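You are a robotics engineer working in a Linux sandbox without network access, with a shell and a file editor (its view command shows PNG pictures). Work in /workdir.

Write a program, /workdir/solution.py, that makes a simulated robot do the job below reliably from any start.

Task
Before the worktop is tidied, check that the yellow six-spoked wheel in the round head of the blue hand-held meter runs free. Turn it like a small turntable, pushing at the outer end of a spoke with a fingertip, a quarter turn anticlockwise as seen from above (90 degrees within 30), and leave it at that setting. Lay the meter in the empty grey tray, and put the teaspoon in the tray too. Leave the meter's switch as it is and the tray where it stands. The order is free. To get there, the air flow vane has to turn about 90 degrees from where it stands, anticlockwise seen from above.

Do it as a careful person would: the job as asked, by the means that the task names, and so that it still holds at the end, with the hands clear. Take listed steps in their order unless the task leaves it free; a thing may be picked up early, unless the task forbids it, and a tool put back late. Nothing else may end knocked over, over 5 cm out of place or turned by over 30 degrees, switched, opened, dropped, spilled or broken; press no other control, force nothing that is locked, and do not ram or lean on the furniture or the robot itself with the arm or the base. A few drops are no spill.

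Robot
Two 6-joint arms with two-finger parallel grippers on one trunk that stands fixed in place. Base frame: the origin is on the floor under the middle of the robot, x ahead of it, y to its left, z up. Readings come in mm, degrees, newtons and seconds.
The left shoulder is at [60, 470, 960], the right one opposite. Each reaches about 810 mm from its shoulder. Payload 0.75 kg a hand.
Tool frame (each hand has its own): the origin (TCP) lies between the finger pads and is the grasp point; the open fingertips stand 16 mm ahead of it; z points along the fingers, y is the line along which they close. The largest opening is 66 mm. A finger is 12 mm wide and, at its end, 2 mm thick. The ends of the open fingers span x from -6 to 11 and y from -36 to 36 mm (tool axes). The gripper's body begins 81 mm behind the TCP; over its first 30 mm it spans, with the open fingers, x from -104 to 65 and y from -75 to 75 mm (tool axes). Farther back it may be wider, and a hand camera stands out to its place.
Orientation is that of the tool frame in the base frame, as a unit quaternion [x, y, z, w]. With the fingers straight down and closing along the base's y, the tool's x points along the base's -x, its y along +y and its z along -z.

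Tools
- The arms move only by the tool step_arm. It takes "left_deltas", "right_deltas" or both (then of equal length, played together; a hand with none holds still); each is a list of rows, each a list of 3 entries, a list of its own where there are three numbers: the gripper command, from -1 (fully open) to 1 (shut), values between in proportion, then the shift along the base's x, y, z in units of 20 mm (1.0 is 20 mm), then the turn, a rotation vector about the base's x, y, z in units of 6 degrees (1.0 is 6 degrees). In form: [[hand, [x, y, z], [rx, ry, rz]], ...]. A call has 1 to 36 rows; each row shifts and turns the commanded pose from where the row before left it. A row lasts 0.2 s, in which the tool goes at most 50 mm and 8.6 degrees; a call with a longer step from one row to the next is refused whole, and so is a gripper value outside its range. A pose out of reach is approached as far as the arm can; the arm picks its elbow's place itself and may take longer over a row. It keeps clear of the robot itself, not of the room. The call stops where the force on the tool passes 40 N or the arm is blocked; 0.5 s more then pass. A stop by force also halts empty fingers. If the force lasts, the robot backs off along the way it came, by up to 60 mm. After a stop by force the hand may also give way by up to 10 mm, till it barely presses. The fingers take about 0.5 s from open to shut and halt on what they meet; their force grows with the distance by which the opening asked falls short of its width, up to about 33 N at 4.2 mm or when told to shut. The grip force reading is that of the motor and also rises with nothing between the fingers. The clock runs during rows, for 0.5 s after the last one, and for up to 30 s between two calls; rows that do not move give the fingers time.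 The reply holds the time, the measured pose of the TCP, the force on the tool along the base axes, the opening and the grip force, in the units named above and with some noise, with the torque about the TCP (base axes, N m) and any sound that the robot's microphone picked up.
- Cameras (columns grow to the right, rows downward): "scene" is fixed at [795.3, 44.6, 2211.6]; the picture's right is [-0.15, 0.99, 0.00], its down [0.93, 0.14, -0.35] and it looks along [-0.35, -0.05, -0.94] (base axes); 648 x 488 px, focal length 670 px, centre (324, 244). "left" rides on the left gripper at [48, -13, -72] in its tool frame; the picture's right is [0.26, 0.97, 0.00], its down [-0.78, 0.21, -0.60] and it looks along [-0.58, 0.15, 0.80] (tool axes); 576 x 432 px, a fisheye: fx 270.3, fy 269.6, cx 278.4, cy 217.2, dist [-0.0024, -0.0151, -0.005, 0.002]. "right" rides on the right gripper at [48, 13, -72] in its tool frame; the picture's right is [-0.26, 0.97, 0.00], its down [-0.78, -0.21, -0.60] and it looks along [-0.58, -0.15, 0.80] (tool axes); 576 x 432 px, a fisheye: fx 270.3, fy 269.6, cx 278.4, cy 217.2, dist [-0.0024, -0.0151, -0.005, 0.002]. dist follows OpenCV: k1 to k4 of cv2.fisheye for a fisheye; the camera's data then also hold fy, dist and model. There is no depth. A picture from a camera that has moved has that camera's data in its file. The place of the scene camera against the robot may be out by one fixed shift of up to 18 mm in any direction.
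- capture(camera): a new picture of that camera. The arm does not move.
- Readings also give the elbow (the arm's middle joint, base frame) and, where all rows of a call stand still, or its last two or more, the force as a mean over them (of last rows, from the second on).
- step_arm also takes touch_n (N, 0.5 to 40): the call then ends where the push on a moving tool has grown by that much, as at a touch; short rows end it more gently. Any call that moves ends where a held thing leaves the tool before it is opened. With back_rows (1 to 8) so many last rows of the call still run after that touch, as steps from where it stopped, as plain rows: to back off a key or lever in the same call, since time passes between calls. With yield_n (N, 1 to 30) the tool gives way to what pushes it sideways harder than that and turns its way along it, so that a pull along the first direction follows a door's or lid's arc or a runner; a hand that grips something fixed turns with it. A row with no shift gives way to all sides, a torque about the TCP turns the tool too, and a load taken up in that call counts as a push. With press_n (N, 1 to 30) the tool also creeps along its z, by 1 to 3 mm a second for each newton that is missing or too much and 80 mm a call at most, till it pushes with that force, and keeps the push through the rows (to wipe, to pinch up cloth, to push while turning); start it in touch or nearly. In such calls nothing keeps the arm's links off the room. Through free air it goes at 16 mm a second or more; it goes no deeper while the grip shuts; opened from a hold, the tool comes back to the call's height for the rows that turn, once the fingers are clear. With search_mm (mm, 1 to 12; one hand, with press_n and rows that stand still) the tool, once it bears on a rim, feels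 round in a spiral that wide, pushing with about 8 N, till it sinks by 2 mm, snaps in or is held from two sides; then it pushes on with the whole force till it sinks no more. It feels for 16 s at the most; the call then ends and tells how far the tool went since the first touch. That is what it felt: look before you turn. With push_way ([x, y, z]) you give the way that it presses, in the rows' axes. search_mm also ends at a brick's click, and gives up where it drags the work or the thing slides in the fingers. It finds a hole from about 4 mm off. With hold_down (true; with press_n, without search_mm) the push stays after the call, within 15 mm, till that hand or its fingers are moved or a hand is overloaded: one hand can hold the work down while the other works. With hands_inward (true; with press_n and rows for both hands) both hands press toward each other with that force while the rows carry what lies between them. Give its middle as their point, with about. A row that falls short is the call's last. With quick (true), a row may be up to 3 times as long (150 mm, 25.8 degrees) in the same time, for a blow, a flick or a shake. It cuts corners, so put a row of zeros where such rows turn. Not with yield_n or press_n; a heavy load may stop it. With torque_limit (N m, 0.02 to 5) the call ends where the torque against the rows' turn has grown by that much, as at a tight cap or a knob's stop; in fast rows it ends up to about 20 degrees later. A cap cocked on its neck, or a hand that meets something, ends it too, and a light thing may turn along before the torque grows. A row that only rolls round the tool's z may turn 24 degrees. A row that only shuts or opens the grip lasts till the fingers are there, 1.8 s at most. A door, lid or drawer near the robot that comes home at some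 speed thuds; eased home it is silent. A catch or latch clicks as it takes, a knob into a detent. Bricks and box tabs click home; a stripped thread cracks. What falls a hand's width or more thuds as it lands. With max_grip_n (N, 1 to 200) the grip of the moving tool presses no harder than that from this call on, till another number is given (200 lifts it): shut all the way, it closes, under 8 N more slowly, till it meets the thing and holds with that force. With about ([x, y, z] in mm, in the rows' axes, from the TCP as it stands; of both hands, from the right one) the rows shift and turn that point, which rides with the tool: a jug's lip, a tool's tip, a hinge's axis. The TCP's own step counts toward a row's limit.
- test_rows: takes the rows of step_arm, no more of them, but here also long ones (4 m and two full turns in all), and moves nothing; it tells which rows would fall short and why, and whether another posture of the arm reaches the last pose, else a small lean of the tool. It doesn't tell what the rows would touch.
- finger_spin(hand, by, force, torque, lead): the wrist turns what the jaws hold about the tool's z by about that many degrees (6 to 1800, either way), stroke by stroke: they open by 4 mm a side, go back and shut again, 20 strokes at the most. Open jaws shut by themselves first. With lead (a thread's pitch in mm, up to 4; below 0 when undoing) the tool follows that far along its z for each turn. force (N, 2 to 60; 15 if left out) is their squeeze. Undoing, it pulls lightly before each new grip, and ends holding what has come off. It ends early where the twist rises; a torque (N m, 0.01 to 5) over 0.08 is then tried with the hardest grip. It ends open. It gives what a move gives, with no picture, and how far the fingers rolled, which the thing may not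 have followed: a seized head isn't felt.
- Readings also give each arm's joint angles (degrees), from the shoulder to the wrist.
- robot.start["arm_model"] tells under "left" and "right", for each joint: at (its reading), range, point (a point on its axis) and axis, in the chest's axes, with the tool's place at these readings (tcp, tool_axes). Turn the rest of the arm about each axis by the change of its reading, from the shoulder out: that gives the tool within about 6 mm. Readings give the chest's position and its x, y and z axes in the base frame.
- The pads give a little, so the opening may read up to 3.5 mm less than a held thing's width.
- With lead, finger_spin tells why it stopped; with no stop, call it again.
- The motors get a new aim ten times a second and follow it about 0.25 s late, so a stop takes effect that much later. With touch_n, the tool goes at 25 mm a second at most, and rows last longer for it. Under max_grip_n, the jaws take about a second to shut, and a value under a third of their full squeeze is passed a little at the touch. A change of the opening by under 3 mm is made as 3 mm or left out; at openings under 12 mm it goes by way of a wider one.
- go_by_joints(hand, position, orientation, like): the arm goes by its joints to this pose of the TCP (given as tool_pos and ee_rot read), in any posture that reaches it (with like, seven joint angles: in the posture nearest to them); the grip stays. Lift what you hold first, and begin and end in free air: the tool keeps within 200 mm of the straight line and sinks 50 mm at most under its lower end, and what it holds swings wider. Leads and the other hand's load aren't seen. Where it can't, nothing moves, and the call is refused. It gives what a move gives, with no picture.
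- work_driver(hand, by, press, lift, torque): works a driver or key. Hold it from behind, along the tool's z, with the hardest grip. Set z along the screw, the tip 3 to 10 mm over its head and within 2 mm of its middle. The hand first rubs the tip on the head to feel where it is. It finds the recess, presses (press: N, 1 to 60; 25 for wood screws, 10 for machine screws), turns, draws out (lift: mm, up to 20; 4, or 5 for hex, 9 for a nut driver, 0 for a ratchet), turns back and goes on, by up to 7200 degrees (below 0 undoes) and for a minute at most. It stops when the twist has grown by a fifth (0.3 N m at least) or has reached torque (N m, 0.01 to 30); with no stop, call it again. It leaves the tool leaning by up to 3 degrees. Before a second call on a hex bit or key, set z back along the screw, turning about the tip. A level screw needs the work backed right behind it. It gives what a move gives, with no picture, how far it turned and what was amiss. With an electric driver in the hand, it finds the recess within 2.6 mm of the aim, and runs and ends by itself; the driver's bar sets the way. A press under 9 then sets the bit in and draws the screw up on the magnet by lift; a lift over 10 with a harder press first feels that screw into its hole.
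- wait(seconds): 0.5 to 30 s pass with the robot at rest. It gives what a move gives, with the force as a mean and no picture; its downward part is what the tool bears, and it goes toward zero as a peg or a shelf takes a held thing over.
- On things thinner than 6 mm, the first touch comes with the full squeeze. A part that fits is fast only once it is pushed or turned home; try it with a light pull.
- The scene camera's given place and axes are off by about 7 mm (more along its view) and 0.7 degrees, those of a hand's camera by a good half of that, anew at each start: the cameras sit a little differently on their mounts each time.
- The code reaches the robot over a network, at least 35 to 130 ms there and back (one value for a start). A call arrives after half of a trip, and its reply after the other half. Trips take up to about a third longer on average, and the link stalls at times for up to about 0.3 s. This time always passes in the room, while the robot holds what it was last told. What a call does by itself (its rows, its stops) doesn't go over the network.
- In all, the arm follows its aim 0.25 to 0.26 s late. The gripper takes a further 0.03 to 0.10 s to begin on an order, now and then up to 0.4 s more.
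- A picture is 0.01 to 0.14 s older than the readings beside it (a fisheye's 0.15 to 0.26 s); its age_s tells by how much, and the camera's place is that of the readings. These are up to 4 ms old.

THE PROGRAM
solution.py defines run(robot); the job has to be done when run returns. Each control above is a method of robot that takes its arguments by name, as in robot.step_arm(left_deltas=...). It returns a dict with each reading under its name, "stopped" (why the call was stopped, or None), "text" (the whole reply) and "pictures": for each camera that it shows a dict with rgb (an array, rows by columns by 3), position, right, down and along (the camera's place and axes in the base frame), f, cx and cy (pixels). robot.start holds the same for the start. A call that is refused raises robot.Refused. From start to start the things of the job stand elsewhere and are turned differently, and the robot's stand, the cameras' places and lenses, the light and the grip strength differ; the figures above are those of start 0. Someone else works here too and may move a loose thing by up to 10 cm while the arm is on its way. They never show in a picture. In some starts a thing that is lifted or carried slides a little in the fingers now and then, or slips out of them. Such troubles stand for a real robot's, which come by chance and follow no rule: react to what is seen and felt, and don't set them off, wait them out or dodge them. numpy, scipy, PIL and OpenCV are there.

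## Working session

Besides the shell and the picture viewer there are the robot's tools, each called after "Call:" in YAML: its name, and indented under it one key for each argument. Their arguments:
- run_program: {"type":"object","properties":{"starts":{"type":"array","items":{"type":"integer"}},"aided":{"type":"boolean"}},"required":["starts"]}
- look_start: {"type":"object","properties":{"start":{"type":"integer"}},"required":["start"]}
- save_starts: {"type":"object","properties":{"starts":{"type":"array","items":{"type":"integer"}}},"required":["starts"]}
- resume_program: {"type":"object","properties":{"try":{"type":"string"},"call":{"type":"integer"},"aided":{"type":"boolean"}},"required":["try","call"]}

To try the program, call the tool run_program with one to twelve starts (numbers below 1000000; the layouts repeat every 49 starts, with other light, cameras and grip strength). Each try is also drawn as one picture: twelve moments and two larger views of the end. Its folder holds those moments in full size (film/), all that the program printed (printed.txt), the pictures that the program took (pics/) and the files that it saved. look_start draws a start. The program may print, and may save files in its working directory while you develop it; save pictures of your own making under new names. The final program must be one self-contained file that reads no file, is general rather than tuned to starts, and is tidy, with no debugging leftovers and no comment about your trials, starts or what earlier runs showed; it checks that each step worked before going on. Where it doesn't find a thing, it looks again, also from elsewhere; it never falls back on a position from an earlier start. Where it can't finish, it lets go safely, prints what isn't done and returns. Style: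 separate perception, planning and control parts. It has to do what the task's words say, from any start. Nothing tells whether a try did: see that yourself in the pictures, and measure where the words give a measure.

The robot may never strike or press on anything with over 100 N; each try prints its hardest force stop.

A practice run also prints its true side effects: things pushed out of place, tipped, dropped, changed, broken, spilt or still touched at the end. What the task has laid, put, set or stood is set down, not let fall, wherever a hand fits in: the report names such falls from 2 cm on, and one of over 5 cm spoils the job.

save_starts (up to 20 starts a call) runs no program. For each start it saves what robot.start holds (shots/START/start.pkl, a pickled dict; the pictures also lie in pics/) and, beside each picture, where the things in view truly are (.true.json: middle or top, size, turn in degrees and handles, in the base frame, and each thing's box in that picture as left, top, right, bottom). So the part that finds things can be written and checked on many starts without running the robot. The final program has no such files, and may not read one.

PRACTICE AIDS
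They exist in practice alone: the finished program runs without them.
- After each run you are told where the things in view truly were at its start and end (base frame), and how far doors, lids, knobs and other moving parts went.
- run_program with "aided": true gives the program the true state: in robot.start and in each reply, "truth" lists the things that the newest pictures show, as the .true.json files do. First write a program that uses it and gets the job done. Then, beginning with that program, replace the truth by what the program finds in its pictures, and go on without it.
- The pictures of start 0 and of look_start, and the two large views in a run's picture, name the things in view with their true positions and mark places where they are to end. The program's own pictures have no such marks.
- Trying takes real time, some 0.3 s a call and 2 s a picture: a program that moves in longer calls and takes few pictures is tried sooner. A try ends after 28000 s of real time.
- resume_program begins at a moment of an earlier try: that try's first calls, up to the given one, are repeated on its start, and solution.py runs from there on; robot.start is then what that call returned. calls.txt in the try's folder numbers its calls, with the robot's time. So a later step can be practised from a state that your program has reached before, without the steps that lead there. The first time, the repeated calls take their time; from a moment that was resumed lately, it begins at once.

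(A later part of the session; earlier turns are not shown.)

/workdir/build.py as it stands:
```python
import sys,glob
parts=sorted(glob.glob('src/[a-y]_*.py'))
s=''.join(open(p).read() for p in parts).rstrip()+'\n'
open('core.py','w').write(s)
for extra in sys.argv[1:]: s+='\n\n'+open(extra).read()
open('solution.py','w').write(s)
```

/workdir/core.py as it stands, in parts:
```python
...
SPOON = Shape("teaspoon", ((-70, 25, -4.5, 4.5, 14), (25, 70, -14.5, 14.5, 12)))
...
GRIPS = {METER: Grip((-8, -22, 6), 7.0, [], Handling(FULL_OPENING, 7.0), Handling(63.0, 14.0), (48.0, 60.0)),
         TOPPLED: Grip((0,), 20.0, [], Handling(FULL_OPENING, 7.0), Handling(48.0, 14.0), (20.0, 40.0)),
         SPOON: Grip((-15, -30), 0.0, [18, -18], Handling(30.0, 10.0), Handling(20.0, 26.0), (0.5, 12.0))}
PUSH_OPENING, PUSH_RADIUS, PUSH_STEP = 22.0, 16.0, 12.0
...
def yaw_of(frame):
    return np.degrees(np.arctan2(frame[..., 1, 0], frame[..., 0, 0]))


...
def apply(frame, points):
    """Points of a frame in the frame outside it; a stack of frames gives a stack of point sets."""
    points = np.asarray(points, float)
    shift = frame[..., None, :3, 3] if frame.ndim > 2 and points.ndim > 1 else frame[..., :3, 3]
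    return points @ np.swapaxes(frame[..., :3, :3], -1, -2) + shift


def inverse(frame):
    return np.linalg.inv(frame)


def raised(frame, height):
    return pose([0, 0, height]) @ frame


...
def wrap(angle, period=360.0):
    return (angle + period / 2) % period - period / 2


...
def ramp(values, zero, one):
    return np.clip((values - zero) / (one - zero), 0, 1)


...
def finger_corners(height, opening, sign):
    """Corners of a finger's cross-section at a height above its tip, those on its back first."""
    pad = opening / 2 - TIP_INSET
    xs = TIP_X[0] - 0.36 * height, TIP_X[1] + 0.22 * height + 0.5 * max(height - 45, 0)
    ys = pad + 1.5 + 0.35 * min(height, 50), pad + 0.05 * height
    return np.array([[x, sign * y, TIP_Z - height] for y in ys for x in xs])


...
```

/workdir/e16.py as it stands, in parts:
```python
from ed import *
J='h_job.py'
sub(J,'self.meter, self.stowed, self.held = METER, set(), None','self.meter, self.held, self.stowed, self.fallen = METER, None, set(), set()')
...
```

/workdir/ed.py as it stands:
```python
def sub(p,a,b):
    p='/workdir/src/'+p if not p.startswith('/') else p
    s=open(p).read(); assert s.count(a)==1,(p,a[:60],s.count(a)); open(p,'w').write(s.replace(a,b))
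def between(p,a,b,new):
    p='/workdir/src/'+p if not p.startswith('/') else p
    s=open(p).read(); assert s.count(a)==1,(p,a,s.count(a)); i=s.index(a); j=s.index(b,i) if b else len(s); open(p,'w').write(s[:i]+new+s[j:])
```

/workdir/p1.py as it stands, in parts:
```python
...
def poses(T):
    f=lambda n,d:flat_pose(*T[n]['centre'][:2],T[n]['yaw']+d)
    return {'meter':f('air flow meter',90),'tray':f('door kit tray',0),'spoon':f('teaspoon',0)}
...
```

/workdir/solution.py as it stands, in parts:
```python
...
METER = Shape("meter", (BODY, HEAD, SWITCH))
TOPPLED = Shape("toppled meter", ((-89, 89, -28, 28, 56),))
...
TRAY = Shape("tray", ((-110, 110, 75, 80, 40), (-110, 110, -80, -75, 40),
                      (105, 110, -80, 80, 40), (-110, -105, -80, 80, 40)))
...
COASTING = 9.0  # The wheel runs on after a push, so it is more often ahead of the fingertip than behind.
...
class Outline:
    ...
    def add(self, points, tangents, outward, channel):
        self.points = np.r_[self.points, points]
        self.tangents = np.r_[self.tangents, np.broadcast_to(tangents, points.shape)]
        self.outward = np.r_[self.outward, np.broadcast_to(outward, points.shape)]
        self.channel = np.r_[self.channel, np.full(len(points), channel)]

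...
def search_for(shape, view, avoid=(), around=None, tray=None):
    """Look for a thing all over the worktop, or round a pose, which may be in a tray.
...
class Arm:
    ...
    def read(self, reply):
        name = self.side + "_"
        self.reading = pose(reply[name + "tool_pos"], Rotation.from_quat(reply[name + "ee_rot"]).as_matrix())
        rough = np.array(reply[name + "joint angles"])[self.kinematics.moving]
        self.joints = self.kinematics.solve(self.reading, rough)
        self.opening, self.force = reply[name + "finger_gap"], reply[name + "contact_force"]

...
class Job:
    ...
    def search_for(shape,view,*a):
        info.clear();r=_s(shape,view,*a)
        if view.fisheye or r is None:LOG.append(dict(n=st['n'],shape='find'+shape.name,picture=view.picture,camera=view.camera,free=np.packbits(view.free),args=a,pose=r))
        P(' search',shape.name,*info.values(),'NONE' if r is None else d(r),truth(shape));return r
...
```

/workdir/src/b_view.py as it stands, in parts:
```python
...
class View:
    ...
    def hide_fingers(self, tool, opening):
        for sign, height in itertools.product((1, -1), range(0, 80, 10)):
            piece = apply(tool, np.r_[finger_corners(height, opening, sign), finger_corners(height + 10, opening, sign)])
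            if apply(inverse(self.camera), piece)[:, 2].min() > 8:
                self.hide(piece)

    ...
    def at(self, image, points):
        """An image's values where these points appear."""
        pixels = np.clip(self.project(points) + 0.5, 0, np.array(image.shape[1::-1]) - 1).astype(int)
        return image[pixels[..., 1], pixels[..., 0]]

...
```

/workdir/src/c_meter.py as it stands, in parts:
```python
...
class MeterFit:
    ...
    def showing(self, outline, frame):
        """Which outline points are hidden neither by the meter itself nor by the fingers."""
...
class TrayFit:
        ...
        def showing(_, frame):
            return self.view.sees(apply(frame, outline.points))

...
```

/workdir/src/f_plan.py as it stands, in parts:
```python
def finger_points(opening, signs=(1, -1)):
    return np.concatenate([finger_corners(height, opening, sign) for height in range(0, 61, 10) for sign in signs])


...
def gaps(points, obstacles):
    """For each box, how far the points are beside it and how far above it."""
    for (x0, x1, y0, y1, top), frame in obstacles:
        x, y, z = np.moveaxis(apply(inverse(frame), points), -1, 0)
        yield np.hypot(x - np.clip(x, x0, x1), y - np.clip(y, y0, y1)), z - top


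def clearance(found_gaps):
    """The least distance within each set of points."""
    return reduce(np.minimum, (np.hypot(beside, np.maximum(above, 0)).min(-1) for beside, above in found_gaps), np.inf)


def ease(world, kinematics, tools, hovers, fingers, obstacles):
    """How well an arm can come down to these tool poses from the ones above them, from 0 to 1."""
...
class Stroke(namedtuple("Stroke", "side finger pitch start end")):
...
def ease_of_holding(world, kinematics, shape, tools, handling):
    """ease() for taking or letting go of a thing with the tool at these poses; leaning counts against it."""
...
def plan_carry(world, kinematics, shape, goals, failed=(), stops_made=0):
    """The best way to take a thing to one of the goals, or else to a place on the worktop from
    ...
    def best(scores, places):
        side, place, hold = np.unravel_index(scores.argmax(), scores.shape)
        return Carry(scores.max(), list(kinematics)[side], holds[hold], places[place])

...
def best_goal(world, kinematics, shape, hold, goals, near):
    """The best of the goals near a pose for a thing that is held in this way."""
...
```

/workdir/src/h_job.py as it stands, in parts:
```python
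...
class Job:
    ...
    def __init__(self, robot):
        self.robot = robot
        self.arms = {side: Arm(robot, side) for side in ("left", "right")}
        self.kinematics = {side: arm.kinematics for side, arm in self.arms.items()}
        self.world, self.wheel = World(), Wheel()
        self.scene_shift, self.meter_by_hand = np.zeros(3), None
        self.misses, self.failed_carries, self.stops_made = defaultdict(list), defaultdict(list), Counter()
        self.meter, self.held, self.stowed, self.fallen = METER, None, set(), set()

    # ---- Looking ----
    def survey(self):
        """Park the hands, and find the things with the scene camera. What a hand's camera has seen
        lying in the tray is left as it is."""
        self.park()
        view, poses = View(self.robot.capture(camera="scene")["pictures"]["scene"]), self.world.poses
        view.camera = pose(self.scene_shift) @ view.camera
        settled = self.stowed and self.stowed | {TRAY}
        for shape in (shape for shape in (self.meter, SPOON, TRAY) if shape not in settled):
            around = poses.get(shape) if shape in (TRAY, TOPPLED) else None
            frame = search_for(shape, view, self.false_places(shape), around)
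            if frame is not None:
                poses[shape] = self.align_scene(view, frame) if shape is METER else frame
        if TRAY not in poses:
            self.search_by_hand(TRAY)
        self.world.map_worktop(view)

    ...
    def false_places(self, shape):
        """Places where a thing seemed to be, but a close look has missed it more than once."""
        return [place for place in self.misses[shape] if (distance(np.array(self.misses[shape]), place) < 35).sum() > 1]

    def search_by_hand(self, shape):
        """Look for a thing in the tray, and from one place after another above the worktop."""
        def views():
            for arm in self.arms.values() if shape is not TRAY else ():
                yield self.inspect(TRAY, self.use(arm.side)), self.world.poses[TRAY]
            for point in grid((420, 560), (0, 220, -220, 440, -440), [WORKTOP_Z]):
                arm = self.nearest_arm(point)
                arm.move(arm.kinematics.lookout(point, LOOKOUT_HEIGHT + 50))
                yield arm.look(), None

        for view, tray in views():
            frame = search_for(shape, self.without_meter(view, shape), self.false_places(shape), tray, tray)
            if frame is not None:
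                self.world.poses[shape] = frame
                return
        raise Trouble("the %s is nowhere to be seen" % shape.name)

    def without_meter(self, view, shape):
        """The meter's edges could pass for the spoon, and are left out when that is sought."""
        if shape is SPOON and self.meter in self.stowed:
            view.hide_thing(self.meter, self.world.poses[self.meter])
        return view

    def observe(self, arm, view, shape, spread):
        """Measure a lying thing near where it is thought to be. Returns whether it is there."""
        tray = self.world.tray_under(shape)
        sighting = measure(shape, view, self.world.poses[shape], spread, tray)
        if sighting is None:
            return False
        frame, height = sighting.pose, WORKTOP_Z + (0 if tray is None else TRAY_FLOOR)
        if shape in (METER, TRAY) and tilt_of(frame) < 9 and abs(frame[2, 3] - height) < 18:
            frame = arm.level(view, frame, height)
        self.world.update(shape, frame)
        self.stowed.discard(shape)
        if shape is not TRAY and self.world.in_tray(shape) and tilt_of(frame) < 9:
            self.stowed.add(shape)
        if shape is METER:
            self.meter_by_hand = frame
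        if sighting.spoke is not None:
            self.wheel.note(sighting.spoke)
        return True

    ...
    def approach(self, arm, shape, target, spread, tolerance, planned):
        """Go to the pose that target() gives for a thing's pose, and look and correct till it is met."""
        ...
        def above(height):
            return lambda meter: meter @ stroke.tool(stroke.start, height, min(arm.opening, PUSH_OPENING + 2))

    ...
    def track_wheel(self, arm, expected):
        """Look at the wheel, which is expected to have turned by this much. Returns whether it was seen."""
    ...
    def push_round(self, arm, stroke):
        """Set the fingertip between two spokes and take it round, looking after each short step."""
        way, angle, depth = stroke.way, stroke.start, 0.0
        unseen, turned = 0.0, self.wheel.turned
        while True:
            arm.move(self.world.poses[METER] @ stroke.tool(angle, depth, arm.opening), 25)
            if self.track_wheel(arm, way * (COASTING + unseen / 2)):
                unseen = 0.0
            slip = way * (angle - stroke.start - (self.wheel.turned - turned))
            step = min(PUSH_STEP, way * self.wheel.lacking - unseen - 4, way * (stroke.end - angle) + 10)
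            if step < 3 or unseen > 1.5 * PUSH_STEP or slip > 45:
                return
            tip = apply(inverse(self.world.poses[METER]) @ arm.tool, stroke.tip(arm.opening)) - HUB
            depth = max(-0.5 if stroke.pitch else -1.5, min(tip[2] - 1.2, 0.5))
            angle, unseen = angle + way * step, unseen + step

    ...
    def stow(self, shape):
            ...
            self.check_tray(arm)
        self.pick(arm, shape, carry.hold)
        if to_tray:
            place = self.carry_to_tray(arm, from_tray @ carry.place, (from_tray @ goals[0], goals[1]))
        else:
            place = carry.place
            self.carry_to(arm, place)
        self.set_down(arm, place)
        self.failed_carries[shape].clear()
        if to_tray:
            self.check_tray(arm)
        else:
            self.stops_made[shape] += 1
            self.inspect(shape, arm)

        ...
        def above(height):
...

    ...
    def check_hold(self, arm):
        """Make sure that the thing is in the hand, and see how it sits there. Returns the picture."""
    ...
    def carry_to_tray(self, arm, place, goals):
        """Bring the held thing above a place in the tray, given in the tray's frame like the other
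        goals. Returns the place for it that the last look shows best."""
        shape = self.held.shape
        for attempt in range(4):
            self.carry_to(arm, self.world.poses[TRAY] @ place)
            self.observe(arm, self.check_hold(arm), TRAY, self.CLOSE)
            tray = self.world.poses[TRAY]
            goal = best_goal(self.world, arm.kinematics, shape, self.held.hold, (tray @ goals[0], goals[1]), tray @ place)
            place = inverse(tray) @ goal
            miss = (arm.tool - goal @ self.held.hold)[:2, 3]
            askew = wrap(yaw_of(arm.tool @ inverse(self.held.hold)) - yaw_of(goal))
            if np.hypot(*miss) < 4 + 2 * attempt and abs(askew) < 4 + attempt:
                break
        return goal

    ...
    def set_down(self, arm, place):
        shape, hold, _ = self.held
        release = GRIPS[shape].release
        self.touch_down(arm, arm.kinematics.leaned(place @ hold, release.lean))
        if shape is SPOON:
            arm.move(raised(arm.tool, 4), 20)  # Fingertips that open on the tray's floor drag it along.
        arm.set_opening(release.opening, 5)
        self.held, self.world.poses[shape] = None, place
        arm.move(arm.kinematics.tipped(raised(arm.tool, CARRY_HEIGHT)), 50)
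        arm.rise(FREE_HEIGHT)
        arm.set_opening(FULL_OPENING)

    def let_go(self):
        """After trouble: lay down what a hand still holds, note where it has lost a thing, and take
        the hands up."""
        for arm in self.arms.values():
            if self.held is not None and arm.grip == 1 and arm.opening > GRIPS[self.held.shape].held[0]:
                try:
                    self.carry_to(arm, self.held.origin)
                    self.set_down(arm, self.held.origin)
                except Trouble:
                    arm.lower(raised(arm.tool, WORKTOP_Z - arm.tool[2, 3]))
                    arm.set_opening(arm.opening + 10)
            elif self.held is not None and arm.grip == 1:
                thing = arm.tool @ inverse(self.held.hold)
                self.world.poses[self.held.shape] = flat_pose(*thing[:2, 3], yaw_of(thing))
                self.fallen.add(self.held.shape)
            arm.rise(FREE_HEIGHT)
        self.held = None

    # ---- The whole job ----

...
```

```bash
cd /workdir && cp -r src old/src_ctx8a && python - <<'E'
from ed import sub
sub('h_job.py',"if self.track_wheel(arm, way * (COASTING + unseen / 2)):","if self.track_wheel(arm, way * max(COASTING, 0.75 * unseen)):")
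sub('h_job.py',"""        self.meter, self.held, self.stowed, self.fallen = METER, None, set(), set()
""","""        self.meter, self.held, self.laid_at = METER, None, {}
        self.stowed, self.fallen = set(), set()
""")
sub('h_job.py',"around = poses.get(shape) if shape in (TRAY, TOPPLED) else None","around = (poses if shape in (TRAY, TOPPLED) else self.laid_at).get(shape)")
sub('h_job.py',"""            frame = search_for(shape, self.without_meter(view, shape), self.false_places(shape), tray, tray)
""","""            around = self.laid_at.get(shape) if tray is None else tray
            frame = search_for(shape, self.without_meter(view, shape), self.false_places(shape), around, tray)
""")
sub('h_job.py',"""        self.stowed.discard(shape)
        self.check_hold(arm)
""","""        self.stowed.discard(shape)
        self.laid_at.pop(shape, None)
        self.check_hold(arm)
""")
sub('h_job.py',"        self.held, self.world.poses[shape] = None, place\n","        self.held = None\n        self.world.poses[shape] = self.laid_at[shape] = place\n")
E
python build.py; awk 'length>120{print FILENAME":"FNR": "length}' src/*.py; python -m pyflakes solution.py 2>&1 | head; python - <<'E'
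import re,ast
s=open('/workdir/solution.py').read()
t=ast.parse(s)
names=set()
for n in ast.walk(t):
    if isinstance(n,(ast.FunctionDef,ast.ClassDef)):names.add(n.name)
    if isinstance(n,ast.Name) and isinstance(n.ctx,ast.Store):names.add(n.id)
    if isinstance(n,ast.Attribute) and isinstance(n.ctx,ast.Store):names.add(n.attr)
    if isinstance(n,ast.alias):names.add(n.name)
    if isinstance(n,ast.arg):names.add(n.arg)
print([n for n in names if len(re.findall(r'\b%s\b'%n,s))<2])
E
```

```text
src/b_view.py:53: 121
src/c_meter.py:109: 123
src/f_plan.py:63: 122
src/f_plan.py:102: 121
src/f_plan.py:128: 122
src/f_plan.py:180: 121
src/h_job.py:237: 121
src/h_job.py:268: 121
src/h_job.py:318: 122
python3.13: No module named pyflakes
['run', 'numpy']
```

```bash
cd /workdir && python - <<'E'
from ed import sub
sub('b_view.py',"""            piece = apply(tool, np.r_[finger_corners(height, opening, sign), finger_corners(height + 10, opening, sign)])
""","""            piece = apply(tool, np.concatenate([finger_corners(end, opening, sign) for end in (height, height + 10)]))
""")
E
sed -n 100,109p src/c_meter.py; sed -n 63p src/f_plan.py; sed -n 102p src/f_plan.py; sed -n 128p src/f_plan.py; sed -n 180p src/f_plan.py; sed -n '237p;268p;318p' src/h_job.py
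```

```text
                outline.add_line(*(ends * [1, 1, height]), outward, channel, 24)
                sides += [index] * 24

        def showing(_, frame):
            return self.view.sees(apply(frame, outline.points))

        change, found = fit_outline(self.view, self.channels, lambda values: (outline, nudged(start, values)),
                                    showing, [6, 6, 5, 2, 2, 3], (12, 8, 5, 3, 2), 5)
        fitted = nudged(start, change)
        return found.sum() / (showing(outline, fitted).sum() + 5), fitted, np.bincount(np.array(sides)[found], minlength=4)
        scores = ease(world, kinematics[side], tools, raised(tools, 30), finger_points(PUSH_OPENING, [finger]), obstacles)
             * ramp(world.at(world.room, outline).min(1), 35, 55) * ramp(world.at(world.footing, outline).min(1), 0, 15))
        rooms.append([(best[usable] * ramp(clearance(gaps(points[usable], [(box, place) for box in METER.boxes])), 3, 13))
    scores = merit * np.exp(-away / 120) * ease_of_holding(world, kinematics, shape, places @ hold, GRIPS[shape].release)
        carry = plan_carry(self.world, self.kinematics, shape, goals, self.failed_carries[shape], self.stops_made[shape])
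        self.approach(arm, shape, above(42 if shape is TOPPLED else 34), self.CLOSE, 2 if shape is METER else 3, planned)
            goal = best_goal(self.world, arm.kinematics, shape, self.held.hold, (tray @ goals[0], goals[1]), tray @ place)
```

```bash
cd /workdir && python - <<'E'
from ed import sub
sub('c_meter.py',"""        return found.sum() / (showing(outline, fitted).sum() + 5), fitted, np.bincount(np.array(sides)[found], minlength=4)
""","""        share = found.sum() / (showing(outline, fitted).sum() + 5)
        return share, fitted, np.bincount(np.array(sides)[found], minlength=4)
""")
sub('f_plan.py',"""        scores = ease(world, kinematics[side], tools, raised(tools, 30), finger_points(PUSH_OPENING, [finger]), obstacles)
""","""        other_finger = finger_points(PUSH_OPENING, [finger])
        scores = ease(world, kinematics[side], tools, raised(tools, 30), other_finger, obstacles)
""")
sub('f_plan.py',"""             * ramp(world.at(world.room, outline).min(1), 35, 55) * ramp(world.at(world.footing, outline).min(1), 0, 15))
""","""             * ramp(world.at(world.room, outline).min(1), 35, 55)
             * ramp(world.at(world.footing, outline).min(1), 0, 15))
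""")
sub('f_plan.py',"""        rooms.append([(best[usable] * ramp(clearance(gaps(points[usable], [(box, place) for box in METER.boxes])), 3, 13))
                      .max(initial=0) for place in meter_places])
""","""        rooms_left = (clearance(gaps(points[usable], [(box, place) for box in METER.boxes])) for place in meter_places)
        rooms.append([(best[usable] * ramp(left, 3, 13)).max(initial=0) for left in rooms_left])
""")
sub('f_plan.py',"""    scores = merit * np.exp(-away / 120) * ease_of_holding(world, kinematics, shape, places @ hold, GRIPS[shape].release)
""","""    scores = ease_of_holding(world, kinematics, shape, places @ hold, GRIPS[shape].release)
    scores = scores * merit * np.exp(-away / 120)
""")
sub('h_job.py',"""        carry = plan_carry(self.world, self.kinematics, shape, goals, self.failed_carries[shape], self.stops_made[shape])
        self.failed_carries[shape].append(carry)
""","""        failed = self.failed_carries[shape]
        carry = plan_carry(self.world, self.kinematics, shape, goals, failed, self.stops_made[shape])
        failed.append(carry)
""")
sub('h_job.py',"        self.failed_carries[shape].clear()\n","        failed.clear()\n")
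sub('h_job.py',"""        self.approach(arm, shape, above(42 if shape is TOPPLED else 34), self.CLOSE, 2 if shape is METER else 3, planned)
""","""        height, tolerance = {METER: (34, 2), TOPPLED: (42, 3), SPOON: (34, 3)}[shape]
        self.approach(arm, shape, above(height), self.CLOSE, tolerance, planned)
""")
sub('h_job.py',"""            tray = self.world.poses[TRAY]
            goal = best_goal(self.world, arm.kinematics, shape, self.held.hold, (tray @ goals[0], goals[1]), tray @ place)
            place = inverse(tray) @ goal
            miss = (arm.tool - goal @ self.held.hold)[:2, 3]
            askew = wrap(yaw_of(arm.tool @ inverse(self.held.hold)) - yaw_of(goal))
""","""            tray, hold = self.world.poses[TRAY], self.held.hold
            goal = best_goal(self.world, arm.kinematics, shape, hold, (tray @ goals[0], goals[1]), tray @ place)
            place = inverse(tray) @ goal
            miss = (arm.tool - goal @ hold)[:2, 3]
            askew = wrap(yaw_of(arm.tool @ inverse(hold)) - yaw_of(goal))
""")
E
python build.py trace.py; awk 'length>120{print FILENAME":"FNR": "length}' src/*.py; python -c "import solution"; sed -n 48,56p src/b_view.py
```

```text
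            view.free = view.free & self.covered_by(apply(tray, border(-x, x, -y, y, [height], 20)))
        return view

    def hide_fingers(self, tool, opening):
        for sign, height in itertools.product((1, -1), range(0, 80, 10)):
            piece = apply(tool, np.concatenate([finger_corners(end, opening, sign) for end in (height, height + 10)]))
            if apply(inverse(self.camera), piece)[:, 2].min() > 8:
                self.hide(piece)
```

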